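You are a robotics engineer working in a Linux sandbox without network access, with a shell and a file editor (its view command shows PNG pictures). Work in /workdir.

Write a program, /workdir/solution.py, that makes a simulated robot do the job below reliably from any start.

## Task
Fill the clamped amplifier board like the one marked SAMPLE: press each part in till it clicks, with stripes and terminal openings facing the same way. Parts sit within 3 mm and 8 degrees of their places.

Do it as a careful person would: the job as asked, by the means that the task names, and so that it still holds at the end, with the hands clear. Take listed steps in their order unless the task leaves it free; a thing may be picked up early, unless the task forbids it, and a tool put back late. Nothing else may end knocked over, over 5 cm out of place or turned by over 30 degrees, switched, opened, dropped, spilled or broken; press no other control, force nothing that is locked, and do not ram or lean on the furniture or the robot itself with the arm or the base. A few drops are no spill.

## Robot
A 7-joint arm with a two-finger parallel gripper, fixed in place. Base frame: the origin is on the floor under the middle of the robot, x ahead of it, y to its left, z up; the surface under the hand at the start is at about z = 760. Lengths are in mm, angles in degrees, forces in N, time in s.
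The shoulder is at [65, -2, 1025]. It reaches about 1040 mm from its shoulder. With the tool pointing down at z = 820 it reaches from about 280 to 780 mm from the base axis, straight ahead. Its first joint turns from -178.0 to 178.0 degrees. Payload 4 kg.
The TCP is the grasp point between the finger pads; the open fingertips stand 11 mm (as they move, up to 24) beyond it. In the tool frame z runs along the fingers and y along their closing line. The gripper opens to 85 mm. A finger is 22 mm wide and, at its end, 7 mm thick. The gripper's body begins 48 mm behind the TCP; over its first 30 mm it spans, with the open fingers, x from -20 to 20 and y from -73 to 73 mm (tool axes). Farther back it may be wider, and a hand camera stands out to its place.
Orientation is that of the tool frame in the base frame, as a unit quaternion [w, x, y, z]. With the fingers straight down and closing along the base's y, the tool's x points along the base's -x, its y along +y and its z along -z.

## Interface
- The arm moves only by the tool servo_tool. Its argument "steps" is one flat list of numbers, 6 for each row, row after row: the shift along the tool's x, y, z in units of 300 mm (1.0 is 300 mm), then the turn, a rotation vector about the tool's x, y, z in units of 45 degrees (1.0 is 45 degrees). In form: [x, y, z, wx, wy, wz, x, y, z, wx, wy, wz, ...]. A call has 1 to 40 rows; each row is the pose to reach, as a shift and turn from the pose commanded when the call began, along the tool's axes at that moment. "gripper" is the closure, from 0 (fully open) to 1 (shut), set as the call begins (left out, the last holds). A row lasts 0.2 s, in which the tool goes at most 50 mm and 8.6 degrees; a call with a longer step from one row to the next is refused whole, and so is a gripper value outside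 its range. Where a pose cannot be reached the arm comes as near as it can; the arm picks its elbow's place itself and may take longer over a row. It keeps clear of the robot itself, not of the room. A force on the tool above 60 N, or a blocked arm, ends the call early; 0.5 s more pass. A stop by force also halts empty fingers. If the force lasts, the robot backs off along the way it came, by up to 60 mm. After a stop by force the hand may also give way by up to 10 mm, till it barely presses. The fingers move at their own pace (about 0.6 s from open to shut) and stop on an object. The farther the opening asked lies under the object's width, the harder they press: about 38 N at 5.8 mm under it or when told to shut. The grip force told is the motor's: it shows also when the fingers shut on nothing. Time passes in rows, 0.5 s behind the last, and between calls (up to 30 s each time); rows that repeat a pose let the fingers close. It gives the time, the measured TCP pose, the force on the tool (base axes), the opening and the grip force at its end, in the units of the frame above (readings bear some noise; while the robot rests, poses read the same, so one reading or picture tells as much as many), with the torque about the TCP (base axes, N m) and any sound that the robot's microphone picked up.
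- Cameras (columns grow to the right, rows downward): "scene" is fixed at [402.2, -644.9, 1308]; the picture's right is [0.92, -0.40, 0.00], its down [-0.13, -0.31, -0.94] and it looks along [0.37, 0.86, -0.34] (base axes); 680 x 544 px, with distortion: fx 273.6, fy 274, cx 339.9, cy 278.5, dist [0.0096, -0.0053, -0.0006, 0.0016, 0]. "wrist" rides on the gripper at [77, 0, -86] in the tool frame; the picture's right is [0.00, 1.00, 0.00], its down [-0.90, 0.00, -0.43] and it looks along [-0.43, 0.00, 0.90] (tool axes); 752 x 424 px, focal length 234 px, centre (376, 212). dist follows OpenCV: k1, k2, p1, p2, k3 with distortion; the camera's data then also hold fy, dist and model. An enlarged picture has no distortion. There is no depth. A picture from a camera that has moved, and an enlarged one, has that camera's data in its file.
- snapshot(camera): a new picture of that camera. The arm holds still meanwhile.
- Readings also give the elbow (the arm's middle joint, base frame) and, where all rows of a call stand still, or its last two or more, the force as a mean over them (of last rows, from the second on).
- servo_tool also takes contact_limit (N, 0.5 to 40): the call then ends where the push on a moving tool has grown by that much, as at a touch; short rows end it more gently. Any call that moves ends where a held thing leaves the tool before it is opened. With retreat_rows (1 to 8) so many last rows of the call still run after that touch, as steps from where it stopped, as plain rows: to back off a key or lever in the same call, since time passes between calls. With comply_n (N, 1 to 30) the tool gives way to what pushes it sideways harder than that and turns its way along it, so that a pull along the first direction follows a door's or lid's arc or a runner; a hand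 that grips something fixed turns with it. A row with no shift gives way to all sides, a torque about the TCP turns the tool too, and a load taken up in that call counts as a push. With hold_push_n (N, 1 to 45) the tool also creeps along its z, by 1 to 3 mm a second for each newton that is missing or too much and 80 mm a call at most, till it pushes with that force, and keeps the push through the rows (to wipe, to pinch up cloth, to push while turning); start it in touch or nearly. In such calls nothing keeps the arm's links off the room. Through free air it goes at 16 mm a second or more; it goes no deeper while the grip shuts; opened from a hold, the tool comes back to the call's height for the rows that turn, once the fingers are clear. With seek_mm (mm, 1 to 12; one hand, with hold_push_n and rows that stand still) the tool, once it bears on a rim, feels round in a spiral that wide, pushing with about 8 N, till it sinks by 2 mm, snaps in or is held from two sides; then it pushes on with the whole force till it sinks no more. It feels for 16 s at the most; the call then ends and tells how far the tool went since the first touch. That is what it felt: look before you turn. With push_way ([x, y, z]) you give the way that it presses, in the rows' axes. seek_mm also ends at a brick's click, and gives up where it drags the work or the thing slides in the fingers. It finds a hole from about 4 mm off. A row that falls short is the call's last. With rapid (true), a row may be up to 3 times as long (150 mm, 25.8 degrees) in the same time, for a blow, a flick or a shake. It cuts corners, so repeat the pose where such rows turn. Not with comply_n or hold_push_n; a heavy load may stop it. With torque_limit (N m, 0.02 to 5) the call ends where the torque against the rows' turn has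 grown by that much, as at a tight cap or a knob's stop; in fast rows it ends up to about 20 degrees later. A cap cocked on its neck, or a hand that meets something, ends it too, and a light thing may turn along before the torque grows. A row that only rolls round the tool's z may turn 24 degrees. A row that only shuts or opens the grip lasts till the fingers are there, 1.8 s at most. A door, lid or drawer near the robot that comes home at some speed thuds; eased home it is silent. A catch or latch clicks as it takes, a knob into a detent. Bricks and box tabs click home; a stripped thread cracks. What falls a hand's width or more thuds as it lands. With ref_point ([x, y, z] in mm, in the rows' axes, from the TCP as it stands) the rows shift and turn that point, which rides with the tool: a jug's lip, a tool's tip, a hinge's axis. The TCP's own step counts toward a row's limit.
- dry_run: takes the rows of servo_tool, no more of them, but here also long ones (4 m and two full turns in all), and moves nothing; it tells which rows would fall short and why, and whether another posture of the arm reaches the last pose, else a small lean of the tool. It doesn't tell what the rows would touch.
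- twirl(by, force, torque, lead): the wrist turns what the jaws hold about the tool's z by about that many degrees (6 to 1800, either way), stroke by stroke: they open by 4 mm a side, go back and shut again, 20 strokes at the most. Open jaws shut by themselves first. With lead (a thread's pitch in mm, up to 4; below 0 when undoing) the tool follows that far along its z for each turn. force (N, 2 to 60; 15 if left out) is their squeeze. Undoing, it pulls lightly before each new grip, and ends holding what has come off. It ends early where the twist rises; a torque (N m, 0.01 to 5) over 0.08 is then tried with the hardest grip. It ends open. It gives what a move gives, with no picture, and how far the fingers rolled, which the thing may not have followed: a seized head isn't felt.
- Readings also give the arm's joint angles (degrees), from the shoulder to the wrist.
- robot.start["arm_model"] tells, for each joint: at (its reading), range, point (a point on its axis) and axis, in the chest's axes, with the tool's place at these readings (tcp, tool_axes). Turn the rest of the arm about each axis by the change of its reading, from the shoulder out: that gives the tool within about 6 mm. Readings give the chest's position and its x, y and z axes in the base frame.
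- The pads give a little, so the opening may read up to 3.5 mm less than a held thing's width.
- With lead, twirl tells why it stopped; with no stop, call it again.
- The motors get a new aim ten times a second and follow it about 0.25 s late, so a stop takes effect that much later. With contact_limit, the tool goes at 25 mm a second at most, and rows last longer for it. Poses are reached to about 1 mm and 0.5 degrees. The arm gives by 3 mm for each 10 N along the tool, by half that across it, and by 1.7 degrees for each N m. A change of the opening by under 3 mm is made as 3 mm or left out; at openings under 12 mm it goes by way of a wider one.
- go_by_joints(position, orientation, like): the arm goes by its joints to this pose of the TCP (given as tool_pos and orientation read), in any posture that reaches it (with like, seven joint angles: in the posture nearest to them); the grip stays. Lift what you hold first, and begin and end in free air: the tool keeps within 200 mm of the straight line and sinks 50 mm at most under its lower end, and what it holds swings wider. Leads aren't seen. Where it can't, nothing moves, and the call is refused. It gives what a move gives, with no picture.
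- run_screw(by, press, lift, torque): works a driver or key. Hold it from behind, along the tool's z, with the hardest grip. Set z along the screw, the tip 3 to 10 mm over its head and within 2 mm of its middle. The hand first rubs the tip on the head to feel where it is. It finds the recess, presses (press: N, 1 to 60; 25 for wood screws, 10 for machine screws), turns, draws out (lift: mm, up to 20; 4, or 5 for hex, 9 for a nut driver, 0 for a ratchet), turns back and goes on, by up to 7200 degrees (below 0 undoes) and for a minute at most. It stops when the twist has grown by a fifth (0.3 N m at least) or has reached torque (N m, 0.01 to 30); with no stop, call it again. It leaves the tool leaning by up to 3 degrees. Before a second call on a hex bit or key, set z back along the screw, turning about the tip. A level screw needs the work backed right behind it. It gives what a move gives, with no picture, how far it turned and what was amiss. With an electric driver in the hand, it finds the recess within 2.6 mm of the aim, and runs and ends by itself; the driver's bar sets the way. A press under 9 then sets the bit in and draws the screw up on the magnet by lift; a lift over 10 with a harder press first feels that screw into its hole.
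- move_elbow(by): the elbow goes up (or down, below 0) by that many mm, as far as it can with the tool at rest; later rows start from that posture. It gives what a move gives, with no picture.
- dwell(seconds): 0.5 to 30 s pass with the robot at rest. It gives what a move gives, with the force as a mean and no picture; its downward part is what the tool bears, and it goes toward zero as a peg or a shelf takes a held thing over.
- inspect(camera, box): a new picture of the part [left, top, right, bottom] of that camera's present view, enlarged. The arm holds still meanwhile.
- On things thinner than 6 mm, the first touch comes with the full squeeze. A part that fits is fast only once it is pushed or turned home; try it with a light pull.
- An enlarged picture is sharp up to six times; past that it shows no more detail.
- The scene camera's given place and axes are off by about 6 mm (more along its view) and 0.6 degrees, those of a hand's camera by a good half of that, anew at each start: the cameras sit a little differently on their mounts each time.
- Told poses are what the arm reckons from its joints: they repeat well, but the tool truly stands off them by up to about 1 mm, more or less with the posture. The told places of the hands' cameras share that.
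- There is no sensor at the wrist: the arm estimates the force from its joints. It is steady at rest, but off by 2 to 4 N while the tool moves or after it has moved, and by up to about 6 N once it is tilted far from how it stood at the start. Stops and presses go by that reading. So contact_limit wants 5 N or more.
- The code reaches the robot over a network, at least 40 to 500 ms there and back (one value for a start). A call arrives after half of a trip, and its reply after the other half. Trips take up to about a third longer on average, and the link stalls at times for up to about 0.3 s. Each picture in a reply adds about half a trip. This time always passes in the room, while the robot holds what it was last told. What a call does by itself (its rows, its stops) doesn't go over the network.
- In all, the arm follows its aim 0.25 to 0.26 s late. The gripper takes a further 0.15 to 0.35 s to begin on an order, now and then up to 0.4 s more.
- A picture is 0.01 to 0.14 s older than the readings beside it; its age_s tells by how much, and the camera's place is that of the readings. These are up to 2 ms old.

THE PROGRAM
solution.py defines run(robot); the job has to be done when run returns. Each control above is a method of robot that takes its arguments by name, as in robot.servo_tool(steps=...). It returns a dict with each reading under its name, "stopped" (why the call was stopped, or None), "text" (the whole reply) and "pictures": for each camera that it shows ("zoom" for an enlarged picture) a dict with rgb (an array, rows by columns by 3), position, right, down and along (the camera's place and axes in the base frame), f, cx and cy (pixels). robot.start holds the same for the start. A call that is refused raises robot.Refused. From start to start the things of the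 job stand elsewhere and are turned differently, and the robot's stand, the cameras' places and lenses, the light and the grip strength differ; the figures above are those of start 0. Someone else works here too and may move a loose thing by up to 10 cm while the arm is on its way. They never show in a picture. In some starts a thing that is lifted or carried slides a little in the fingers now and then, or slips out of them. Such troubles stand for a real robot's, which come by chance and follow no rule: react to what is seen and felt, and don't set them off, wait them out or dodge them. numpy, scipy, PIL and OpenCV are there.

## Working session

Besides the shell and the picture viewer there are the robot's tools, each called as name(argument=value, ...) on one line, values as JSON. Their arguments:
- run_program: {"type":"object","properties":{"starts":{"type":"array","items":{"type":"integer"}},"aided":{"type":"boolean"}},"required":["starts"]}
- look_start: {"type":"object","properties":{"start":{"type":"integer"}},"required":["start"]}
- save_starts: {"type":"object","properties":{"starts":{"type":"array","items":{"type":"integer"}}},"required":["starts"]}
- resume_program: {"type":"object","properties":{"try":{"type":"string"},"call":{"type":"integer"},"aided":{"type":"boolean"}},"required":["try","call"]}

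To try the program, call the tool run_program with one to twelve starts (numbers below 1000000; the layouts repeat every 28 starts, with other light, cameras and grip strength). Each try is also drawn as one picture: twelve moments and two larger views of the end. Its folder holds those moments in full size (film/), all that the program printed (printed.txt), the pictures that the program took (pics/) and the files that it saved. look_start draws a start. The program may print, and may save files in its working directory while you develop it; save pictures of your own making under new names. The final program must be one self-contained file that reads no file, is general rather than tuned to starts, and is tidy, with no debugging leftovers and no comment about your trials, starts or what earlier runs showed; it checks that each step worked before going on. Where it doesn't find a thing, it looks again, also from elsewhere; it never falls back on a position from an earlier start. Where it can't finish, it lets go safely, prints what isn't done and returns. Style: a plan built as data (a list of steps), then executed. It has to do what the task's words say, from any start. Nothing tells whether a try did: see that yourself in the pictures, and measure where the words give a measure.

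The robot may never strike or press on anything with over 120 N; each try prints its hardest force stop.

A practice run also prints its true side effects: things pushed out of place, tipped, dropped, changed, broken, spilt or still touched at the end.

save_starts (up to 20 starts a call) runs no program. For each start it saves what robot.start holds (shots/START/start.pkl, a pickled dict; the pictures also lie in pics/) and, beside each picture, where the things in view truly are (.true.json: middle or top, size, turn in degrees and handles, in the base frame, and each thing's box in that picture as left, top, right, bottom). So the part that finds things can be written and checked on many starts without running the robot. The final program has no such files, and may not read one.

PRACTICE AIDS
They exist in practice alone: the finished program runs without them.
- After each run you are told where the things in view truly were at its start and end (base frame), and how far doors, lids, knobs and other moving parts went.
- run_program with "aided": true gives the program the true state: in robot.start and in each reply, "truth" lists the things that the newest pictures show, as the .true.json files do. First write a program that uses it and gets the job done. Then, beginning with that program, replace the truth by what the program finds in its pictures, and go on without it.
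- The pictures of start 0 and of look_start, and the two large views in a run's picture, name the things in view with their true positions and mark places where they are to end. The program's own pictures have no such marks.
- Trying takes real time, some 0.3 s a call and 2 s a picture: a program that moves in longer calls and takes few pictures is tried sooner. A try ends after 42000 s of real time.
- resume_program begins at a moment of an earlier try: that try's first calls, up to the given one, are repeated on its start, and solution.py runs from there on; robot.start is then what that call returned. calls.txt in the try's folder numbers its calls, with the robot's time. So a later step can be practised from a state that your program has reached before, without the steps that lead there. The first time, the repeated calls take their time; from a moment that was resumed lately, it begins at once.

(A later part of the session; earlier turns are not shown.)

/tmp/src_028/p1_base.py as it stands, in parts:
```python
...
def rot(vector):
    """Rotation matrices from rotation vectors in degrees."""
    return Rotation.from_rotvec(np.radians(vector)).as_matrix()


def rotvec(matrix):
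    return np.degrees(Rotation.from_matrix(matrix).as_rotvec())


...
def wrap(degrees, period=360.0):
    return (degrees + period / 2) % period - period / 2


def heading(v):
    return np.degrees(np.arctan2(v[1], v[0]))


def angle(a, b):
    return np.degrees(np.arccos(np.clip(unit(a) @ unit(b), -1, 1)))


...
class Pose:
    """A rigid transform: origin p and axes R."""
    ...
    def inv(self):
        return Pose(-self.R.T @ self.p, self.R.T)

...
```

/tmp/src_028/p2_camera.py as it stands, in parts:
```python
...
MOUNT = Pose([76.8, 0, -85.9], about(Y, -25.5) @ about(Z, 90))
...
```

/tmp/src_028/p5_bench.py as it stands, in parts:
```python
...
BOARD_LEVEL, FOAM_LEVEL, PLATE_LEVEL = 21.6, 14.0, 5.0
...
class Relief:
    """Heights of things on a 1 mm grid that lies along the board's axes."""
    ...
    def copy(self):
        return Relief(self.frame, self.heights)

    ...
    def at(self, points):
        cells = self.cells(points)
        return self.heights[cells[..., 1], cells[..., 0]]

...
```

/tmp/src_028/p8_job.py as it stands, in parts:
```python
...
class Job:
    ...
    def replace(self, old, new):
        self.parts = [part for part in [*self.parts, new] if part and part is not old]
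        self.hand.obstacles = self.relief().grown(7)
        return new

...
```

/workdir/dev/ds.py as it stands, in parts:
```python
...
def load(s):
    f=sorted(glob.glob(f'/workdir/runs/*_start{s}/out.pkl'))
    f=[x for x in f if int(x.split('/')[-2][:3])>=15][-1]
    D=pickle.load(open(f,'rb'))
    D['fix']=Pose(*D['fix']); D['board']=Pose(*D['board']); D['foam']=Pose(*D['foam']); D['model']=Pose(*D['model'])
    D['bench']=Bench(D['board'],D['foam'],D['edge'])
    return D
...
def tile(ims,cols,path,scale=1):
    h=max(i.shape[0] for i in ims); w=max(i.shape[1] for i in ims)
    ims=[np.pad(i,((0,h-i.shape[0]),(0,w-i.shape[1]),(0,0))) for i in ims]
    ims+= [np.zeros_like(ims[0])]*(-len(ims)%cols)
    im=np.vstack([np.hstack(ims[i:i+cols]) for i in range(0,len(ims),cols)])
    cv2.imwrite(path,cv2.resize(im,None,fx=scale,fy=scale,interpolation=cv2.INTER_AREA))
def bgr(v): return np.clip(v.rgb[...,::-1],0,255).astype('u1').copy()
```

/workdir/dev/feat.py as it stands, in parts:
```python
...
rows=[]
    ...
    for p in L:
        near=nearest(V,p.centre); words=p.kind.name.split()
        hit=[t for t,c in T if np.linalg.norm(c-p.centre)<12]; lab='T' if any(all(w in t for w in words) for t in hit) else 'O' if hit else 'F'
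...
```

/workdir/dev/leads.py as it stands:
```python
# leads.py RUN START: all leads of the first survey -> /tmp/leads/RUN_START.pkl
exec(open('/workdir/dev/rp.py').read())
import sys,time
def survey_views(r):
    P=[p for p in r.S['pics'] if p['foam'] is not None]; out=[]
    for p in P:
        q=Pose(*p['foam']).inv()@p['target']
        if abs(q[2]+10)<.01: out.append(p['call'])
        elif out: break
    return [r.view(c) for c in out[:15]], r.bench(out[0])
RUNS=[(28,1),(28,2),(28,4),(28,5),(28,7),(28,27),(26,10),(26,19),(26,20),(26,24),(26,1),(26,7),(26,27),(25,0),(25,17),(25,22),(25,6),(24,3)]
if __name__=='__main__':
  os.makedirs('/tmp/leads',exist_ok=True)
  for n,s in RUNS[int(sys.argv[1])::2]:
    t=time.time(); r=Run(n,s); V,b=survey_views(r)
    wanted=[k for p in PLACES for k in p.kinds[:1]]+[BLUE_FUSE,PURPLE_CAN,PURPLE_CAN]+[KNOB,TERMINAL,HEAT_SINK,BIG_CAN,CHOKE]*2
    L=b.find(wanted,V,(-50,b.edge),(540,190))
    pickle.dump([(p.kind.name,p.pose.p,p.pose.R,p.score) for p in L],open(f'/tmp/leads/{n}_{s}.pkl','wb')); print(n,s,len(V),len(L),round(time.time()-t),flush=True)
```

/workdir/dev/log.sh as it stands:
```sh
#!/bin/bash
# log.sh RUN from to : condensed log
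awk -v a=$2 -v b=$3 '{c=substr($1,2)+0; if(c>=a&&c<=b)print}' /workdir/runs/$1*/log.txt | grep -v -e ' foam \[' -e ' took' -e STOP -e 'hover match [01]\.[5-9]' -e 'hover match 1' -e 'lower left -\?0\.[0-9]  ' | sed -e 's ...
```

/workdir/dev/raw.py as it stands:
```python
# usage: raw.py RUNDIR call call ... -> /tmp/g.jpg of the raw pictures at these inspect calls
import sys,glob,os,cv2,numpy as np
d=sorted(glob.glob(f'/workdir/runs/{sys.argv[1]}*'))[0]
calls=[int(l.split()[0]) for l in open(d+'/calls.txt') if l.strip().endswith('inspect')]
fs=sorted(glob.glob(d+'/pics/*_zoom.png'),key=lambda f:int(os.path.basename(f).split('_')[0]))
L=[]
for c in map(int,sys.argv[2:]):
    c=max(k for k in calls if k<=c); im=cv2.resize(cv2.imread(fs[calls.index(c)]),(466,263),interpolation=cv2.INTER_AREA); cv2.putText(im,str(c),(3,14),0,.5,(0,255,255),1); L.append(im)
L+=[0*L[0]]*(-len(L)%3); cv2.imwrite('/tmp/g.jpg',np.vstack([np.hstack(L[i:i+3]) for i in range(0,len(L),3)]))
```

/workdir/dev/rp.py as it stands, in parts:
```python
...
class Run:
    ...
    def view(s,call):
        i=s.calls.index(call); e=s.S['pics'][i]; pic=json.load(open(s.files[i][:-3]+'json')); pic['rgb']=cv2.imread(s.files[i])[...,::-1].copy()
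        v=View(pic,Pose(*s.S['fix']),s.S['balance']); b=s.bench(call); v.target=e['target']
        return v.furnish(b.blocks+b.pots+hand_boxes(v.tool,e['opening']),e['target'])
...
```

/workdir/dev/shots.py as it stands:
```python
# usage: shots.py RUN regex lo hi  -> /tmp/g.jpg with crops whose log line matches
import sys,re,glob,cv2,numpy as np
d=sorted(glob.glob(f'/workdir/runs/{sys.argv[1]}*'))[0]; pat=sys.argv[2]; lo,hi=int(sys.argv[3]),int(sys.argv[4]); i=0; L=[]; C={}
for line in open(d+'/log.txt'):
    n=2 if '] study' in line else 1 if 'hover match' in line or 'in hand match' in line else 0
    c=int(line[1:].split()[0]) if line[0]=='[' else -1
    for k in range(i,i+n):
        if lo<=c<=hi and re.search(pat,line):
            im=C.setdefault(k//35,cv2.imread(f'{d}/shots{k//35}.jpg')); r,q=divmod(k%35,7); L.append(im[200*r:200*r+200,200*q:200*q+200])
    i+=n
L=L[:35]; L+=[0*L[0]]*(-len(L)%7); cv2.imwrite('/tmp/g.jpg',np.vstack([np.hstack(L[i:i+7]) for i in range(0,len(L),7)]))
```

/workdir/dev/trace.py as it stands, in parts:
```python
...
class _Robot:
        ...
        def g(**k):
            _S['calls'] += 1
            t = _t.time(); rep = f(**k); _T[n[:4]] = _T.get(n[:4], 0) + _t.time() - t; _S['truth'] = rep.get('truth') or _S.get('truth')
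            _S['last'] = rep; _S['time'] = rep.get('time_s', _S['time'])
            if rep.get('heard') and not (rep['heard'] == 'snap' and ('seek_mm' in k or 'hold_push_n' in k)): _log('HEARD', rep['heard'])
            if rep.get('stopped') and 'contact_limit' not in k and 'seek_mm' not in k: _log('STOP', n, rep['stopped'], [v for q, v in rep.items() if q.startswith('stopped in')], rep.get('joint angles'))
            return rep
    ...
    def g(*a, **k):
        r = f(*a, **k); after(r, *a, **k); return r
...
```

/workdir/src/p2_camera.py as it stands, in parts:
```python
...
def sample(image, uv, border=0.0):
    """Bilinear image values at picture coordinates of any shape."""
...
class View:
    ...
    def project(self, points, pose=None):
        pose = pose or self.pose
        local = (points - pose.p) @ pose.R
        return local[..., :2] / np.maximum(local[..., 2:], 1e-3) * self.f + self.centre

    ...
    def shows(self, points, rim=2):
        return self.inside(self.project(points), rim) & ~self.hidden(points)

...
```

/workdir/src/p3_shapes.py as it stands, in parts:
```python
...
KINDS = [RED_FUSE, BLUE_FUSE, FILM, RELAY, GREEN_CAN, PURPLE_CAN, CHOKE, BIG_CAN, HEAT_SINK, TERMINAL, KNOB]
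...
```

```bash
cd /workdir; sed -i "s/        near=nearest(V,p.centre); words/        if not nearest(V,p.centre): continue\n        near=nearest(V,p.centre); words/" dev/feat.py; python dev/feat.py; cat > /tmp/b.py <<'E'
import pickle,numpy as np,collections
R=pickle.load(open('/tmp/rows.pkl','rb'))
for k in sorted({r[2] for r in R}):
    T=[r for r in R if r[2]==k and r[3]=='T']; F=[r for r in R if r[2]==k and r[3] in 'FO']
    print(k,'T',len(T),'score',np.sort([r[4] for r in T])[:5],'ring',np.sort([r[7] for r in T])[:5],'| F',len(F),np.sort([r[4] for r in F])[::-1][:8])
print()
for r in sorted([r for r in R if r[2]=='knob' and 'x' not in r[3] and (r[4]>.47 or r[7]>.8)],key=lambda r:(r[0],r[1],-r[4])): print(r[0],r[1],r[3],r[4],r[5],r[6],r[7],*[float(v) for k,v in r[8].items()])
E
python /tmp/b.py
```

```text
802
blue fuse T 19 score [0.33 0.53 0.54 0.54 0.56] ring [0.33 0.66 0.72 0.73 0.74] | F 3 [0.43 0.31 0.31]
choke T 36 score [0.51 0.57 0.58 0.59 0.62] ring [0.6  0.6  0.61 0.65 0.66] | F 6 [0.47 0.38 0.36 0.33 0.33 0.31]
film capacitor T 35 score [0.62 0.63 0.63 0.63 0.64] ring [0.5  0.56 0.62 0.63 0.64] | F 0 []
green capacitor T 36 score [0.38 0.45 0.5  0.51 0.53] ring [0.46 0.56 0.57 0.61 0.67] | F 21 [0.58 0.56 0.52 0.51 0.5  0.49 0.49 0.48]
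heat sink T 18 score [0.51 0.58 0.65 0.68 0.68] ring [0.57 0.62 0.63 0.65 0.66] | F 86 [0.6  0.53 0.53 0.52 0.51 0.51 0.49 0.49]
knob T 0 score [] ring [] | F 254 [0.8  0.78 0.78 0.76 0.76 0.76 0.75 0.75]
large capacitor T 18 score [0.58 0.59 0.59 0.6  0.6 ] ring [0.44 0.47 0.56 0.6  0.61] | F 62 [0.78 0.78 0.78 0.77 0.74 0.74 0.73 0.72]
purple capacitor T 34 score [0.52 0.58 0.59 0.6  0.61] ring [0.48 0.56 0.59 0.59 0.59] | F 0 []
red fuse T 19 score [0.4  0.54 0.56 0.58 0.6 ] ring [0.57 0.61 0.66 0.71 0.73] | F 22 [0.47 0.39 0.39 0.38 0.37 0.37 0.36 0.35]
relay T 36 score [0.68 0.7  0.7  0.71 0.72] ring [0.43 0.45 0.45 0.49 0.59] | F 0 []
terminal block T 36 score [0.38 0.42 0.45 0.49 0.51] ring [0.3  0.31 0.63 0.63 0.68] | F 23 [0.47 0.46 0.43 0.43 0.39 0.39 0.38 0.37]

24 3 F 0.75 [-141.   75.   -7.] 2 0.93 1.0 1.0
24 3 F 0.59 [-54. -15.   5.] 1 1.0 1.0 1.0
24 3 O 0.58 [228. -14.  -4.] 108 0.2 1.0
24 3 F 0.53 [172. 126.  -6.] 90 0.36 1.0 1.0
24 3 O 0.49 [  73. -121.   -4.] 68 0.68 1.0 1.0
24 3 F 0.48 [-154.   26.   12.] 63 0.96 0.95 1.0
24 3 F 0.46 [-153.  -13.   13.] 116 0.92 0.98 1.0
24 3 F 0.44 [-87. 136.  -5.] 19 0.88 0.91 0.98
24 3 F 0.42 [-154.   44.   11.] 125 0.94 0.0 0.95 1.0
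24 3 F 0.36 [-157.  -49.   -1.] 90 0.97 0.8 0.88
25 0 F 0.8 [131.  57.  -8.] 1 0.77 1.0 1.0
25 0 F 0.65 [ -49. -105.   -6.] 90 0.61 1.0 0.63 1.0
25 0 O 0.55 [  16. -133.   -6.] 90 0.51 0.5 1.0
25 0 O 0.53 [-125.   99.   -6.] 90 0.6 0.31 1.0
25 0 F 0.52 [163. 164.  -5.] 101 0.0 1.0
25 0 F 0.4 [-161.  -65.   -1.] 90 0.87 1.0 0.99
25 0 F 0.33 [-158.   74.   -1.] 90 0.91 0.84 0.85
25 6 F 0.76 [-158.  -94.   -7.] 1 0.9 1.0 1.0
25 6 F 0.72 [  80. -140.   -7.] 1 0.9 1.0 1.0
25 6 O 0.52 [228. -13.  -6.] 90 0.67 1.0 1.0
25 6 F 0.51 [245. 201.  -3.] 58 0.0 0.93
25 6 F 0.48 [168. 126.  -6.] 90 0.24 0.96 1.0
25 6 F 0.35 [-156.    8.   15.] 90 0.93 0.89 0.96
25 6 F 0.31 [-204.  -73.   -1.] 71 0.95 0.95 1.0
25 17 F 0.78 [-135.  -40.   -7.] 1 0.38 1.0 1.0
25 17 F 0.64 [47. 75.  6.] 2 0.97 1.0 1.0
25 17 F 0.44 [-153.   -8.   13.] 74 0.89 1.0
25 17 F 0.43 [-87. 134.  -4.] 13 0.9 0.87 0.94
25 17 F 0.41 [-152.   43.   13.] 75 0.98 0.99
25 22 F 0.63 [-104.   69.    6.] 0 1.0 1.0 1.0
25 22 F 0.6 [132.  60.  -6.] 90 0.81 1.0
25 22 F 0.5 [159. 123.  -6.] 90 0.33 0.99 1.0
25 22 F 0.42 [-85. 133.  -5.] 11 0.85 0.62 0.98
25 22 O 0.36 [43.  8.  9.] 99 1.0 0.74 0.93
25 22 F 0.32 [-161.  -65.   -1.] 88 0.87 1.0 1.0
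26 1 F 0.63 [235. 195.  -4.] 73 0.0 0.98
26 1 F 0.61 [-75. -68.   6.] 2 1.0 1.0 1.0
26 1 F 0.6 [  0. -24.   6.] 1 1.0 1.0 1.0
26 1 F 0.51 [179. 128.  -6.] 90 0.33 1.0 1.0
26 1 F 0.47 [-80. 135.  -6.] 0 0.92 0.78 1.0
26 7 F 0.72 [ 38. 105.  -7.] 0 0.81 1.0 0.99
26 7 F 0.59 [-13.  16.   5.] 0 1.0 1.0 1.0
26 7 F 0.48 [158. 126.  -6.] 90 0.37 0.97 1.0
26 7 F 0.46 [-152.   -9.   15.] 75 0.87 1.0
26 7 O 0.42 [-144.  -57.   -5.] 83 0.81 0.88 1.0
26 7 F 0.42 [-209.   90.   -3.] 104 0.92 0.99
26 7 F 0.37 [-87. 133.  -4.] 17 0.92 0.68 0.97
26 7 F 0.33 [-318.   95.   -4.] 104 0.86 0.0 1.0
26 10 F 0.72 [195.  19.  -8.] 1 0.91 1.0 1.0
26 10 F 0.6 [-18.  -8.   6.] 1 1.0 1.0 1.0
26 10 F 0.54 [172. 127.  -6.] 90 0.31 1.0 1.0
26 10 F 0.48 [203. 149.  -6.] 90 0.14 1.0
26 10 F 0.39 [-196.   89.   -2.] 82 0.94 1.0
26 10 F 0.37 [-87. 135.  -4.] 14 0.81 0.81 0.95
26 10 F 0.35 [-159.  -66.   -1.] 90 0.98 1.0 0.99
26 10 O 0.33 [89. 22.  9.] 4 1.0 0.74 0.92
26 19 F 0.65 [  64. -137.   -8.] 2 0.9 0.83 1.0
26 19 F 0.61 [-115.   18.    5.] 1 0.87 0.89 1.0
26 19 F 0.5 [161. 122.  -6.] 90 0.36 1.0 1.0
26 19 O 0.41 [48. 98. -4.] 73 0.81 1.0
26 19 F 0.37 [-151.   47.   10.] 43 0.99 0.94 1.0
26 19 F 0.36 [-160.  -77.   -1.] 89 0.95 1.0 1.0
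26 19 F 0.35 [-190.   91.   13.] 106 0.95 0.0 0.02 1.0
26 19 F 0.32 [-150.  -20.   15.] 90 0.98 0.74 1.0
26 20 F 0.75 [ 152. -110.   -7.] 2 0.88 1.0 1.0
26 20 F 0.69 [-173. -108.   -7.] 1 0.94 1.0 1.0
26 20 F 0.56 [230. 205.  -3.] 115 0.0 1.0
26 20 O 0.5 [158.  33.  -4.] 77 0.59 1.0 1.0
26 20 F 0.33 [-157.   39.   15.] 89 0.95 0.89 0.93
26 24 F 0.74 [-51.  99.  -7.] 1 0.75 1.0 1.0
26 24 F 0.6 [10.  9.  5.] 0 1.0 1.0 1.0
26 24 F 0.48 [159. 126.  -6.] 90 0.29 1.0 1.0
26 27 F 0.72 [ -83. -119.   -7.] 2 0.92 1.0 1.0
26 27 F 0.62 [-95.  41.   5.] 2 1.0 1.0 1.0
26 27 F 0.54 [172. 128.  -6.] 90 0.32 1.0 1.0
28 1 F 0.6 [234. 194.  -6.] 90 0.0 1.0
28 1 F 0.6 [-77. -69.   6.] 2 1.0 1.0 1.0
28 1 F 0.57 [ -1. -24.   6.] 2 1.0 1.0 1.0
28 1 F 0.5 [162. 126.  -6.] 90 0.35 0.97 1.0
28 1 F 0.47 [-82. 136.  -6.] 0 0.83 0.8 0.99
28 2 F 0.74 [-128.  -71.   -8.] 1 0.78 1.0 1.0
28 2 F 0.66 [24. 13.  5.] 2 1.0 1.0 1.0
28 2 F 0.54 [160. 125.  -6.] 90 0.1 1.0 1.0
28 2 F 0.47 [-152.  -16.   13.] 73 0.86 1.0
28 2 O 0.43 [-168.  -80.    2.] 67 0.88 0.99 1.0
28 2 F 0.39 [-86. 134.  -5.] 11 0.85 0.79 0.96
28 4 F 0.78 [-138.  -80.   -7.] 1 0.51 1.0 1.0
28 4 F 0.61 [-10. -67.   6.] 1 1.0 1.0 1.0
28 4 F 0.59 [230. 199.  -3.] 114 0.0 0.99
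28 4 F 0.45 [-156.   51.   15.] 90 0.95 0.78 1.0
28 5 F 0.76 [172. -24.  -7.] 4 0.81 1.0 1.0
28 5 F 0.67 [ 55. -26.   6.] 0 1.0 1.0 1.0
28 5 F 0.63 [228. 195.  -6.] 90 0.0 0.99
28 5 F 0.51 [158. 126.  -6.] 90 0.31 0.96 1.0
28 5 O 0.5 [-156.   99.   -3.] 60 0.66 1.0 1.0
28 5 F 0.37 [-88. 135.  -5.] 13 0.89 0.83 0.84
28 7 F 0.74 [ 38. 105.  -7.] 0 0.82 1.0 0.99
28 7 F 0.6 [-13.  16.   6.] 0 1.0 1.0 1.0
28 7 F 0.5 [158. 126.  -6.] 90 0.36 0.99 1.0
28 7 F 0.48 [-152.  -18.   13.] 75 0.87 1.0
28 7 O 0.46 [-144.  -58.   -6.] 90 0.84 0.95 1.0
28 7 F 0.42 [-209.   90.   -2.] 98 0.92 0.98
28 7 F 0.4 [-87. 134.  -4.] 16 0.91 0.64 0.92
28 7 F 0.33 [-158.   46.   15.] 90 0.9 1.0 0.85
28 7 F 0.32 [-316.   95.   -4.] 104 0.85 0.0 1.0
28 27 F 0.76 [ -82. -119.   -6.] 0 0.9 1.0 1.0
28 27 F 0.67 [-94.  41.   5.] 1 1.0 1.0 1.0
28 27 F 0.52 [172. 127.  -6.] 90 0.35 1.0 1.0
28 27 F 0.38 [-86. 135.  -4.] 22 0.85 0.73 0.94
28 27 F 0.34 [-158.  -47.   -1.] 89 0.91 0.93 0.87
```

```bash
cd /workdir; cat > /tmp/b.py <<'E'
import pickle,numpy as np,cv2
R=pickle.load(open('/tmp/rows.pkl','rb')); L=[]
def add(r):
    im=r[9].copy(); cv2.putText(im,f'{r[0]}/{r[1]} {r[3]} {r[4]} r{r[7]}',(1,10),0,.36,(0,255,255),1); cv2.putText(im,' '.join(f'{k[0]}{v*10:.0f}' for k,v in r[8].items())+f' t{r[6]}',(1,116),0,.38,(0,255,255),1); L.append(im)
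for k,lo,hi in (('green capacitor',.44,1),('heat sink',.47,1),('terminal block',.38,1),('large capacitor',.42,.66),('red fuse',.39,1),('choke',.38,1)):
    for r in sorted([r for r in R if r[2]==k and r[3] in 'FO' and lo<r[4]<hi],key=lambda r:-r[4])[:14]: add(r)
for r in sorted([r for r in R if r[3]=='T' and r[4]<.545],key=lambda r:r[4]): add(r)
print(len(L)); L+=[0*L[0]]*(-len(L)%11); cv2.imwrite('/tmp/g.jpg',np.vstack([np.hstack(L[i:i+11]) for i in range(0,len(L),11)]))
for k in sorted({r[2] for r in R}):
    T=[r for r in R if r[2]==k and r[3]=='T']; ps={p for r in T for p in r[8]}
    print(k,{p:np.sort([r[8][p] for r in T if p in r[8]])[:5].tolist() for p in ps})
E
python /tmp/b.py
```

```text
53
blue fuse {'blue': [0.74, 0.74, 0.78, 0.81, 0.82]}
choke {'orange': [0.87, 0.96, 0.97, 0.97, 0.97], 'dark': [0.82, 0.82, 0.83, 0.85, 0.85]}
film capacitor {'yellow': [0.91, 0.95, 0.95, 0.95, 0.96]}
green capacitor {'green': [0.48, 0.56, 0.62, 0.64, 0.66], 'white': [0.77, 0.93, 0.97, 0.98, 0.98], 'metal': [0.83, 0.93, 0.97, 0.99, 0.99]}
heat sink {'metal': [0.53, 0.98, 0.99, 1.0, 1.0], 'dark': [0.82, 0.84, 0.85, 0.85, 0.86], 'any': [1.0, 1.0, 1.0, 1.0, 1.0]}
knob {}
large capacitor {'white': [0.68, 0.7, 0.91, 0.92, 0.97], 'dark': [0.89, 0.91, 0.92, 0.93, 0.93], 'metal': [0.74, 0.81, 0.95, 0.96, 0.98]}
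purple capacitor {'white': [0.88, 0.95, 0.98, 0.98, 0.98], 'metal': [0.99, 0.99, 0.99, 0.99, 1.0], 'purple': [0.68, 0.72, 0.76, 0.76, 0.77]}
red fuse {'red': [0.64, 0.78, 0.8, 0.93, 0.93]}
relay {'orange': [0.95, 0.96, 0.96, 0.97, 0.97]}
terminal block {'yellow': [0.87, 0.9], 'dark': [1.0], 'grey': [0.71, 0.77, 0.78, 0.79, 0.83]}
```

View /tmp/g.jpg

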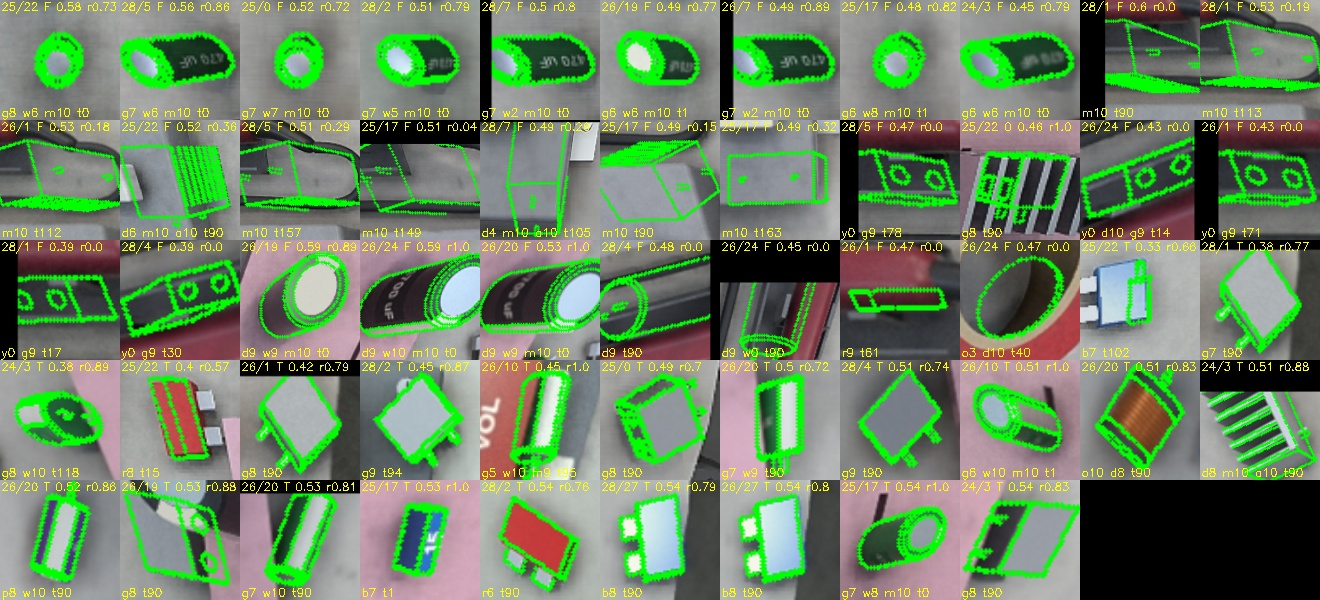

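```bash
cd /workdir; cat > /tmp/a.py <<'E'
exec(open('/workdir/dev/rp.py').read())
ims=[]
for n,s in [(28,1),(28,2),(28,4),(28,5),(28,7),(28,27),(26,10),(26,19),(26,20),(26,24)]:
    r=Run(n,s); st=r.S['states']; k=min(st); H=np.load(r.dir+'/'+st[k]['clutter'])['arr_0']; rel=Relief(r.board,H)
    P=[p for p in r.S['pics'] if p['foam'] is not None]; foam=Pose(*P[8]['foam']); 
    xs,ys=np.arange(-140,150,.5),np.arange(190,80,-.5)
    G=foam@np.stack(np.broadcast_arrays(xs,ys[:,None],-11.0),-1)
    best=np.full(G.shape[:2],1e9); img=np.zeros(G.shape[:2]+(3,),'u1')
    for p in P[6:24]:
        if (foam.inv()@p['target'])[1]<60 or abs((foam.inv()@p['target'])[2]+10)>.5: continue
        v=r.view(p['call']); d=np.linalg.norm((G-v.pose.p)[...,:2],axis=-1); ok=v.shows(G,3)&(d<best); best[ok]=d[ok]; img[ok]=sample(bgr(v),v.project(G))[ok]
    h=rel.at(G)-(r.board.p[2]-BOARD_LEVEL)
    for lv,c in ((2,(0,0,255)),(15,(0,255,255)),(40,(255,0,0))): cv2.drawContours(img,cv2.findContours((h>lv).astype('u1'),cv2.RETR_LIST,cv2.CHAIN_APPROX_NONE)[0],-1,c,1)
    cv2.putText(img,str(s),(3,16),0,.6,(0,255,255),2); ims.append(img)
tile(ims,2,'/tmp/g.jpg')
E
python /tmp/a.py
```

```text
(no output)
```

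View /tmp/g.jpg

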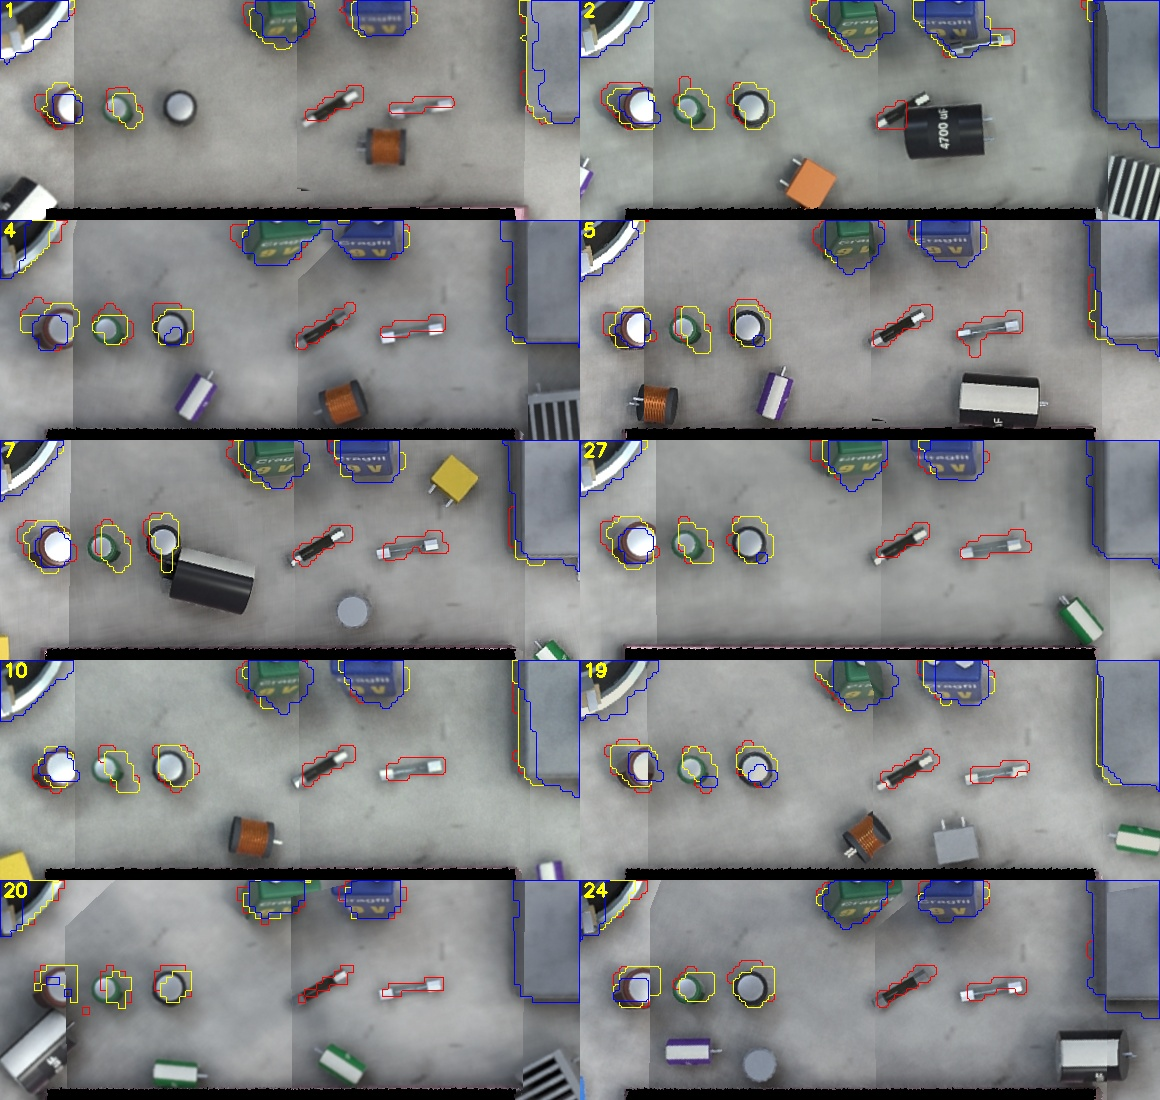

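```bash
cd /workdir; sed -n 95,293p src/p1_base.py; cat dev/load.py
```

```text
# ---------------------------------------------------------------- arm


class Kinematics:
    """The arm's joint model, for telling beforehand which poses are within easy reach."""

    def __init__(self, start):
        model = start["arm_model"]
        chest = Pose(start["chest position"], np.array(start["chest axes"]).T)
        self.zero = np.array(model["at"])
        self.low, self.high = np.array(model["range"]).T
        self.points = chest @ model["point"]
        self.axes = unit(np.array(model["axis"]) @ chest.R.T)
        self.tool = chest @ Pose(model["tcp"], rot(rotvec(np.array(model["tool_axes"]).T)))
        self.shoulder, self.wrist = np.r_[self.points[0, :2], self.points[1, 2]], self.tool.inv() @ self.points[5]
        self.span = np.linalg.norm(np.diff(self.points[1::2], axis=0), axis=1).sum() - 8

    def forward(self, joints):
        """The tool's pose and its Jacobian, with turns in degrees."""
        turns = rot(self.axes * (joints - self.zero)[:, None])
        R, p, axes, points = np.eye(3), np.zeros(3), [], []
        for turn, axis, point in zip(turns, self.axes, self.points):
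            axes.append(R @ axis)
            points.append(p + R @ point)
            R = R @ turn
            p = points[-1] - R @ point
        tool, axes = Pose(p, R) @ self.tool, np.array(axes)
        return tool, np.hstack([np.radians(np.cross(axes, tool.p - points)), axes]).T

    def follow(self, joints, poses, twisting=False):
        """Joint angles after tracking the poses, and the least margin to a limit on the way.

        Unless the arm may twist, a straight wrist and the ends of the last joint's range count as limits.
        """
        weight = np.array([0.2, 0.2, 0.2, 1, 1, 1])
        joints, margin = np.array(joints, float), np.inf
        for goal in poses:
            for _ in range(12):
                tool, jacobian = self.forward(joints)
                error = weight * np.r_[goal.p - tool.p, rotvec(goal.R @ tool.R.T)]
                if np.abs(error).max() < 0.1:
                    break
                J = weight[:, None] * jacobian
                inverse = J.T @ np.linalg.inv(J @ J.T + 0.003 * np.eye(6))
                step = inverse @ error
                joints = joints + step * min(1, 25 / np.abs(step).max())
            else:
                return joints, -np.inf
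            room = np.minimum(joints - self.low, self.high - joints)
            margin = min(margin, room[:6].min(), joints[3] - 17, np.inf if twisting else joints[5] - 6)
        return joints, margin if twisting else min(margin, room[6] - 20)

    def seed(self, pose):
        """A rough elbow-up posture for the pose."""
        azimuth = heading(pose.p)
        return np.array([azimuth, 50, 0, 65, 0, 65, wrap(swing_twist(pose.R)[1] - azimuth + 180)])

    def margin(self, *poses, twisting=False):
        """How many degrees the joints keep from their limits through these poses."""
        return self.follow(self.seed(poses[0]), poses, twisting)[1]

    def within_reach(self, pose):
        """The pose, drawn toward the base as far as is needed to keep the elbow bent."""
        *level, height = pose @ self.wrist - self.shoulder
        excess = np.hypot(*level) - np.sqrt(max(self.span ** 2 - height ** 2, 0))
        return pose.shifted(-max(excess, 0) * unit(np.r_[level, 0]))


def blend(a, b, laps=0, step=40.0, turn=7.5):
    """Poses along the straight way from a to b, with extra whole turns of the yaw."""
    (swing_a, yaw_a), (swing_b, yaw_b) = swing_twist(a.R), swing_twist(b.R)
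    twist = wrap(yaw_b - yaw_a) + 360 * laps
    turning = abs(twist) + np.linalg.norm(swing_b - swing_a)
    count = int(np.ceil(max(1, np.linalg.norm(b.p - a.p) / step, turning / turn)))
    return [Pose(a.p + t * (b.p - a.p), rot(swing_a + t * (swing_b - swing_a)) @ tool_axes(yaw_a + t * twist))
            for t in np.arange(1, count + 1) / count]


SHORT = "it fell short"


class Arm:
    """Moves the tool along poses given in the base frame.

    `aim` is the pose that was last commanded; `clicks` counts the parts heard to go home, less those that came out.
    """

    def __init__(self, robot):
        self.robot = robot
        self.kinematics = Kinematics(robot.start)
        self.bias, self.clicks, self.touched = np.zeros(3), 0, False
        self.note(robot.start)
        self.aim, self.samples = self.pose, 1

    def note(self, reply):
        w, x, y, z = reply["orientation"]
        self.pose = Pose(reply["tool_pos"] + self.bias, Rotation.from_quat([x, y, z, w]).as_matrix())
        self.joints = np.array(reply["joint angles"])
        self.opening = reply["opening"]
        heard = str(reply.get("heard"))
        self.clicks += heard.count("snap") + heard.count("click") - heard.count("pop")

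    def adjust(self, seen):
        """Takes in the tool's pose as a picture's data tell it, which is finer than the readings."""
        self.bias += 0.1 * (seen.p - self.pose.p)
        self.pose = seen

    def run(self, poses, **options):
        """Runs the poses as rows; returns why that was stopped, or None."""
        for first in range(0, len(poses), 40):
            rows = [self.aim.inv() @ pose for pose in poses[first:first + 40]]
            steps = np.concatenate([np.r_[row.p / 300, rotvec(row.R) / 45] for row in rows])
            reply = self.robot.servo_tool(steps=steps.tolist(), **options)
            self.note(reply)
            self.aim = poses[first + len(rows) - 1]
            if reply["stopped"] or np.linalg.norm(self.aim.p - self.pose.p) > 8:
                self.aim, self.samples = self.pose, 0
                return reply["stopped"] or SHORT
        return None

    def way(self, goal, step=40.0):
        """Rows straight to the goal, turning the way round that the wrist allows."""
        twist = wrap(swing_twist(goal.R)[1] - swing_twist(self.aim.R)[1])
        options = []
        for laps in (0, -np.sign(twist)):
            rows = [*map(self.kinematics.within_reach, blend(self.aim, goal, laps, step)[:-1]), goal]
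            joints, margin = self.kinematics.follow(self.joints, rows[:-1:2] + rows[-1:])
            options.append((abs(joints[6]) + 500 * (margin < -30), rows))
            if options[-1][0] < 155:
                break
        return min(options, key=lambda option: option[0])[1]

    def settle(self):
        """In free air the readings tell what pose is commanded."""
        error = np.r_[self.pose.p - self.aim.p, rotvec(self.pose.R @ self.aim.R.T)]
        self.samples = 1 if np.abs(error).max() > 1.6 else min(self.samples + 1, 4)
        self.aim = self.aim.nudged(error / self.samples)

    def move(self, goal, route=None, **options):
        """Goes through free air, straight or by the rows that `route` makes for the goal."""
        for _ in range(2):
            stopped = self.run((route or self.way)(goal) + [goal] * 2, **options)
            if stopped != SHORT:
                break
        if stopped:
            raise Trouble(f"the arm was stopped on its way: {stopped}")
        self.settle()

    def lower(self, goal, past=0.0, limit=6.0, up=Z):
        """Goes down to `past` mm beyond the goal, or to a touch; returns the height left above the goal."""
        start = (self.aim.p - goal.p) @ up
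        heights = np.r_[np.arange(start - 3, 9, -3), np.arange(min(start - 1, 8), -past, -1.0), -past]
        self.touched = bool(self.run([goal.shifted(height * up) for height in heights], contact_limit=limit))
        left = (self.pose.p - goal.p) @ up
        if self.touched:
            self.aim = goal.shifted(left * up)
        return left

    def rise(self, height):
        """Goes straight up, gently at first."""
        steps = [z for z in (2, 5, 10, 18, 30, 55, 80, 110) if z < height] + [height]
        stopped = self.run([self.kinematics.within_reach(self.aim.shifted(z * Z)) for z in steps])
        if stopped not in (None, SHORT):
            raise Trouble(f"the arm could not rise: {stopped}")

    def push(self):
        """Presses down on what it touches till a click is heard: slowly, then with a little more swing."""
        clicks = self.clicks
        for step in (2, 3):
            stopped = self.run([self.aim.shifted(-depth * Z) for depth in range(step, 25, step)], contact_limit=40)
            if self.clicks > clicks or not stopped:
                return

    def seek(self, force):
        """Feels round for an opening underneath and pushes down into it."""
        self.run([self.aim] * 2, hold_push_n=force, seek_mm=3, push_way=(-self.aim.R[2]).tolist())
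        self.aim, self.samples = self.pose, 0

    def open_to(self, opening):
        self.run([self.aim], gripper=closure(opening))

    def raise_elbow(self):
        if abs(self.joints[2]) > 25:
            self.note(self.robot.move_elbow(by=150))

    def unwind(self, point):
        """Takes up the plain elbow-up posture, with the fingers down at that point."""
        home = Pose(point, tool_axes(heading(point) + 180))
        joints = self.kinematics.follow(self.kinematics.seed(home), [home])[0]
        x, y, z, w = Rotation.from_matrix(home.R).as_quat().tolist()
        self.note(self.robot.go_by_joints(position=home.p.tolist(), orientation=[w, x, y, z], like=joints.tolist()))
        self.aim, self.samples = self.pose, 0


def closure(opening):
    """The gripper's setting for an opening."""
    return float(np.clip(1 - (opening - 0.4) / 85, 0, 1))
import glob as _glob, pickle as _pk
def load_state(job, n, start, call):
    d = _glob.glob(f'/workdir/runs/{n:03d}_start{start}')[0]; S = _pk.load(open(d + '/state.pkl', 'rb')); s = S['states'][call]
    K = {k.name: k for k in KINDS}; P = {p.name: p for p in PLACES}; h = job.hand
    h.correction, h.balance = Pose(*S['fix']), S['balance']; board = Pose(*S['board']); h.table = board.p[2] - BOARD_LEVEL
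    h.bench = Bench(board, Pose(*s['foam']), S['edge']); pt = lambda t: Part(K[t[0]], Pose(*t[1]), t[2], t[3])
    job.parts = [pt(t) for t in s['parts']]; job.fitted = {P[k]: pt(t) for k, t in s['fitted'].items()}; job.silent = {P[k] for k in s['silent']}
    job.seats = {P[k]: (K[v[0]], Pose(*v[1])) for k, v in s['seats'].items()}; job.slots = s['slots']; job.model = Pose(*s['model'])
    job.clutter = Relief(board, np.load(d + '/' + s['clutter'])['arr_0']); job.arm.bias = s['bias']; job.replace(None, None); job.shunned[:] = [Pose(*p) for p in s.get('shunned', [])]
```

```bash
cd /workdir; dev/log.sh 028_start4 325 415 | grep -v -e 'L 4\.[6-9] touch' | cut -c1-110; echo; dev/log.sh 028_start4 1240 1285| cut -c1-110; echo; dev/log.sh 028_start5 1310 1420 | cut -c1-110;  python dev/shots.py 028_start5 'green|hand|hover' 1312 1420
```

```text
[329] L 8.2 touch
[337] film cap at [12.3 -3.5 5. ] t90 s0.67 m0.5 180 E [1.7 0.9 1.5] y-0 t90
[337] PLAN stand film cap lean 60 w 18.0 m0.19
[345] ih [0. 0. 0.] turn -0.0 E [1.3 0.6 -1.1] y-0 t0
[377] L 4.5 touch
[390] TROUBLE the pins of the film cap do not find the slot J [29. 46. 20. 96. 109. -29. 88.]
[393] L 0.1 touch
[402] film cap at [11.7 -3.7 4.9] t90 s0.80 m0.9 180 E [1.2 0.1 1.4] y-1 t90
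[402] == C8
[408] film cap at [11.9 -3.9 4.8] t90 s0.82 m0.3 1 E [1.2 -0.1 1.3] y-1 t90
[408] PLAN lay film cap lean 0 w 18.0 m0.87
[412] L 7.9 touch
[412] TROUBLE the film cap has something in the fingers' way J [40. 51. 25. 77. 158. -57. 143.]

[1240] L 4.9 touch
[1241] seek [-0.6, -0.6, -2.0] snap sank
[1242] INS red fuse 15 off [-0.2 -0.7 3. ]
[1244] == C2
[1250] large cap at [-94.2 62.7 17.3] t0 s0.75 m1.4 0 E [0.2 0.6 -0.2] y0 t0
[1250] PLAN insert large cap lean 0 w 25.0 m0.80
[1258] foam came along True t44 24.9
[1263] foam came along False t26 24.9
[1267] ih [0.1 0. 0.1] turn 0.0 E [0.6 -0.3 -0.3] y-1 t0
[1267] TROUBLE the large cap sits badly in the fingers J [59. 54. 1. 62. -1. 64. -58.]
[1269] TROUBLE stopped in row 16: the held thing left the tool; the commanded pose is now the measured one J [
[1279] NOT FOUND large cap at [-94. 62.9 17.3] t0 s1.00 

[1310] seek [-0.3, 0.2, -0.8] snap sank
[1311] INS film cap 17 off [-0.7 -0. 1.2]
[1313] == C4
[1319] green cap at [89.5 -63.1 10. ] t1 s0.91 m2.2 1 E [-0.2 -0.5 0.3] y0 t0
[1319] PLAN insert green cap lean 1 w 13.0 m0.52
[1327] foam came along False t43 12.9
[1331] ih [-0.3 0.1 -0.2] turn 0.0 E [0.6 1. -6.1] y2 t17
[1331] TROUBLE the green cap sits badly in the fingers J [40. 53. -2. 64. 1. 64. -72.]
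[1335] L 9.8 touch
[1335] TROUBLE the pins of the green cap do not find the slot J [20. 64. -4. 42. 3. 74. -51.]
[1336] L 9.8 touch
[1345] green cap at [-15.5 7.3 6.3] t90 s0.73 m19.6 91 E [0.7 -2. 1.7] y0 t90
[1345] == C4
[1353] green cap at [-19.2 4.2 6.3] t90 s0.53 m4.9 14 E [0.7 -2.6 1.7] y2 t90
[1353] PLAN lay green cap lean 0 w 13.0 m0.88
[1362] L 0.1 touch
[1372] green cap at [14.5 -1.1 5.4] t90 s0.46 m4.0 31 E [0.2 -1. 0.8] y1 t90
[1372] PLAN stand green cap lean 64 w 13.0 m0.28
[1379] ih [0. -0. 0.] turn -0.0 E [0.9 0.6 -1.1] y1 t0
[1387] green cap at [-95.3 -66.6 9.9] t0 s0.92 m1.4 1 E [0.8 -1.3 1.3] y1 t0
[1387] PLAN insert green cap lean 0 w 13.0 m0.87
[1394] ih [-0.2 0.1 -0.2] turn 0.0 E [1.5 1. -1.5] y1 t0
[1394] TROUBLE the green cap sits badly in the fingers J [40. 52. -4. 65. 3. 63. -89.]
[1405] green cap at [-1.5 18.6 9.1] t1 s0.86 m1.0 1 E [-0.4 -1.5 0.5] y-0 t0
[1413] sample VOL:k7 L1:c7 K1:r9 J1:t6/10 BASS:k5 C3:g7/38 C7:f7 K2:r9 J2:t6/7 C6:p6/28 L2:c4 C1:l6/20 C2:l7/3
[1413] == C5
[1419] purple cap at [-47.7 18.2 9.5] t0 s0.99 m0.6 1 E [-0.1 -1.1 0.9] y0 t0
[1419] PLAN insert purple cap lean 0 w 13.0 m0.92
```

View /tmp/g.jpg

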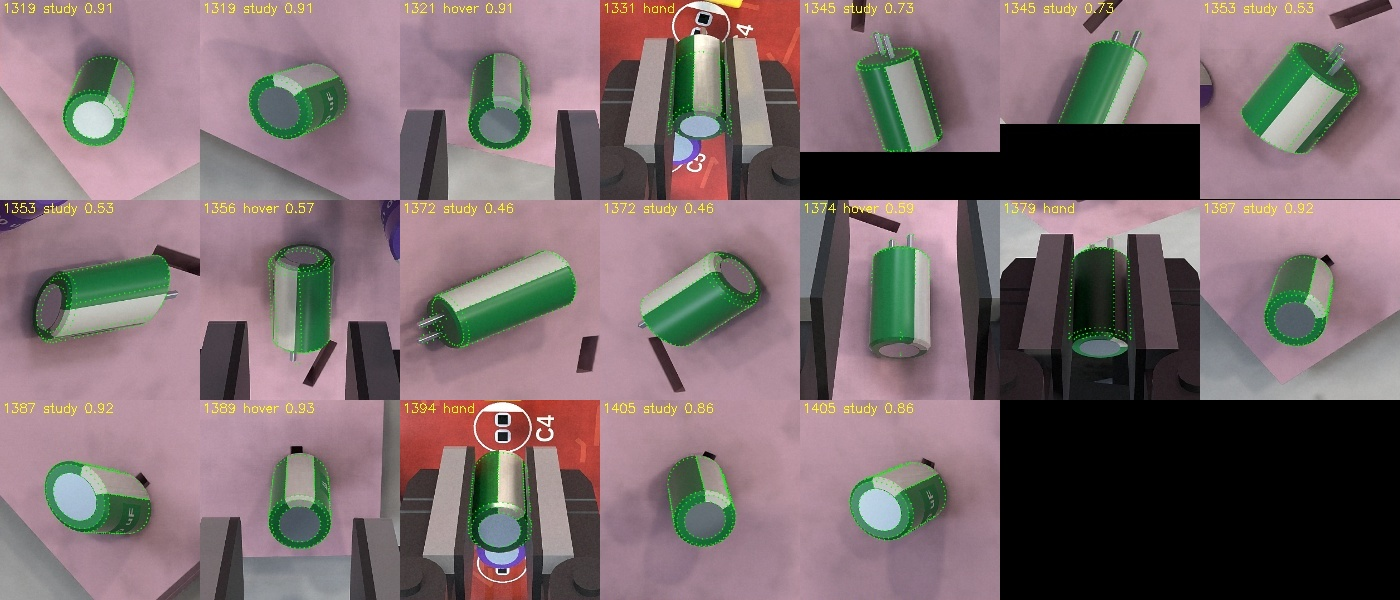

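```bash
cd /workdir; cat > /tmp/a.py <<'E'
exec(open('/workdir/dev/rp.py').read())
K={k.name:k for k in KINDS}; out={}
for d in sorted(glob.glob('/workdir/runs/02[5-8]_start*')):
    n,s=int(d.split('/')[-1][:3]),int(d.split('start')[-1])
    try: r=Run(n,s)
    except Exception: continue
    for call,name,hold,T in r.S['hands'] or []:
        k=K[name]
        if not (k.round and k.pin): continue
        pic=json.load(open(r.files[r.calls.index(call)][:-3]+'json')); ax=np.array([pic['right'],pic['down'],pic['along']]).T
        tool=Pose(pic['position'],rot(rotvec(ax)))@MOUNT.inv(); pose=tool@Pose(*hold); c=pose@((k.height-k.pin)/2*Z)
        T=[t for t in T or [] if 'centre' in t and np.linalg.norm(np.array(t['centre'])-c)<8]
        if not T or pose.R[2,2]<.95: continue
        before=wrap(heading(pose.R[:,0])-heading(tool.R[:,1]),180); spin=wrap(T[0]['yaw']-heading(pose.R[:,0]),180)
        out.setdefault((name.replace('purple','slim').replace('green','slim'),angle(tool.R[:,2],-Z)>20),[]).append((round(abs(before)),round(spin*np.sign(before))))
for k,v in out.items(): print(k,sorted(v))
E
python /tmp/a.py; python dev/raw.py 028_start4 335 339 345 398 402 410
```

```text
('slim capacitor', np.True_) [(4, -4), (12, -11), (13, -1), (18, 4), (31, 12), (32, 2), (39, 0), (55, 1), (55, 1), (56, -2), (56, 0), (56, 1), (57, -3), (57, -2), (57, 0), (58, -2), (61, -1), (65, -1), (66, -2), (66, 0), (67, -2), (67, 2), (67, 2), (68, 2), (68, 9), (69, 1), (71, 2), (71, 3), (71, 3), (72, 2), (72, 2), (73, 0), (73, 0), (73, 0), (73, 3), (73, 5), (73, 7), (74, 0), (74, 5), (75, -1), (75, 4), (75, 5), (77, 1), (78, 0), (78, 1), (78, 1), (78, 2), (79, 0), (82, -1), (85, 0), (88, 1), (88, 2), (88, 2), (89, 0), (89, 1), (89, 1), (89, 1), (89, 1), (89, 1), (89, 1), (89, 1), (90, -1), (90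, 0), (90, 0), (90, 0), (90, 1), (90, 1)]
('slim capacitor', np.False_) [(75, -2), (75, -1), (75, 0), (75, 0), (75, 1), (90, -32), (90, -31), (90, -30), (90, -29), (90, -29), (90, -28), (90, -25), (90, -25), (90, -25), (90, -25), (90, -25), (90, -24), (90, -4), (90, -3), (90, -3), (90, -2), (90, -2), (90, -1), (90, -1), (90, -1), (90, -1), (90, -1), (90, -1), (90, -1), (90, -1), (90, -1), (90, -1), (90, -1), (90, -1), (90, -1), (90, -1), (90, -1), (90, 0), (90, 0), (90, 0), (90, 0), (90, 0), (90, 0), (90, 0), (90, 0), (90, 0), (90, 0), (90, 0), (90, 0), (90, 0), (90, 0), (90, 0), (90, 0), (90, 0), (90, 0), (90, 0), (90, 0), (90, 0), (90, 0), (90, 0), (90, 0), (90, 0), (90, 0), (90, 0), (90, 0), (90, 0), (90, 0), (90, 0), (90, 0), (90, 0), (90, 0), (90, 0), (90, 0), (90, 0), (90, 0), (90, 0), (90, 0), (90, 0), (90, 0), (90, 0), (90, 1), (90, 1), (90, 1), (90, 1), (90, 1), (90, 1), (90, 1), (90, 1), (90, 1), (90, 1), (90, 2), (90, 2), (90, 2), (90, 6), (90, 11), (90, 16), (90, 19)]
('choke', np.True_) [(46, -1), (59, -1), (65, -2), (68, 10), (72, -4), (74, 3), (74, 4), (75, 1), (75, 2), (75, 2), (76, 1), (76, 1), (76, 2), (76, 2), (76, 2), (76, 3), (77, 0), (77, 2), (78, -1), (79, -2), (80, 2), (82, 0), (82, 1), (89, 0), (89, 0), (89, 1), (90, 0), (90, 0), (90, 0), (90, 1)]
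('choke', np.False_) [(15, 3), (45, -89), (45, -32), (60, -78), (90, -5), (90, -4), (90, -3), (90, -2), (90, -2), (90, -2), (90, -2), (90, -2), (90, -2), (90, -2), (90, -1), (90, -1), (90, -1), (90, 0), (90, 0), (90, 0), (90, 1), (90, 1), (90, 1), (90, 1), (90, 1), (90, 1), (90, 1), (90, 1), (90, 2), (90, 2), (90, 3), (90, 3), (90, 3), (90, 4), (90, 8), (90, 9), (90, 9)]
('large capacitor', np.True_) [(11, 1), (12, -1), (29, 5), (34, -1), (34, 0), (56, 0), (72, -1), (79, 0), (79, 1), (79, 1), (80, -1), (84, 1), (87, -1), (89, 0), (90, -1), (90, 0)]
('large capacitor', np.False_) [(45, -8), (45, 0), (45, 2), (45, 2), (60, 0), (90, -13), (90, -13), (90, -1), (90, 0), (90, 0), (90, 0), (90, 0), (90, 0), (90, 0), (90, 0), (90, 0), (90, 0), (90, 0), (90, 0), (90, 0), (90, 0)]
```

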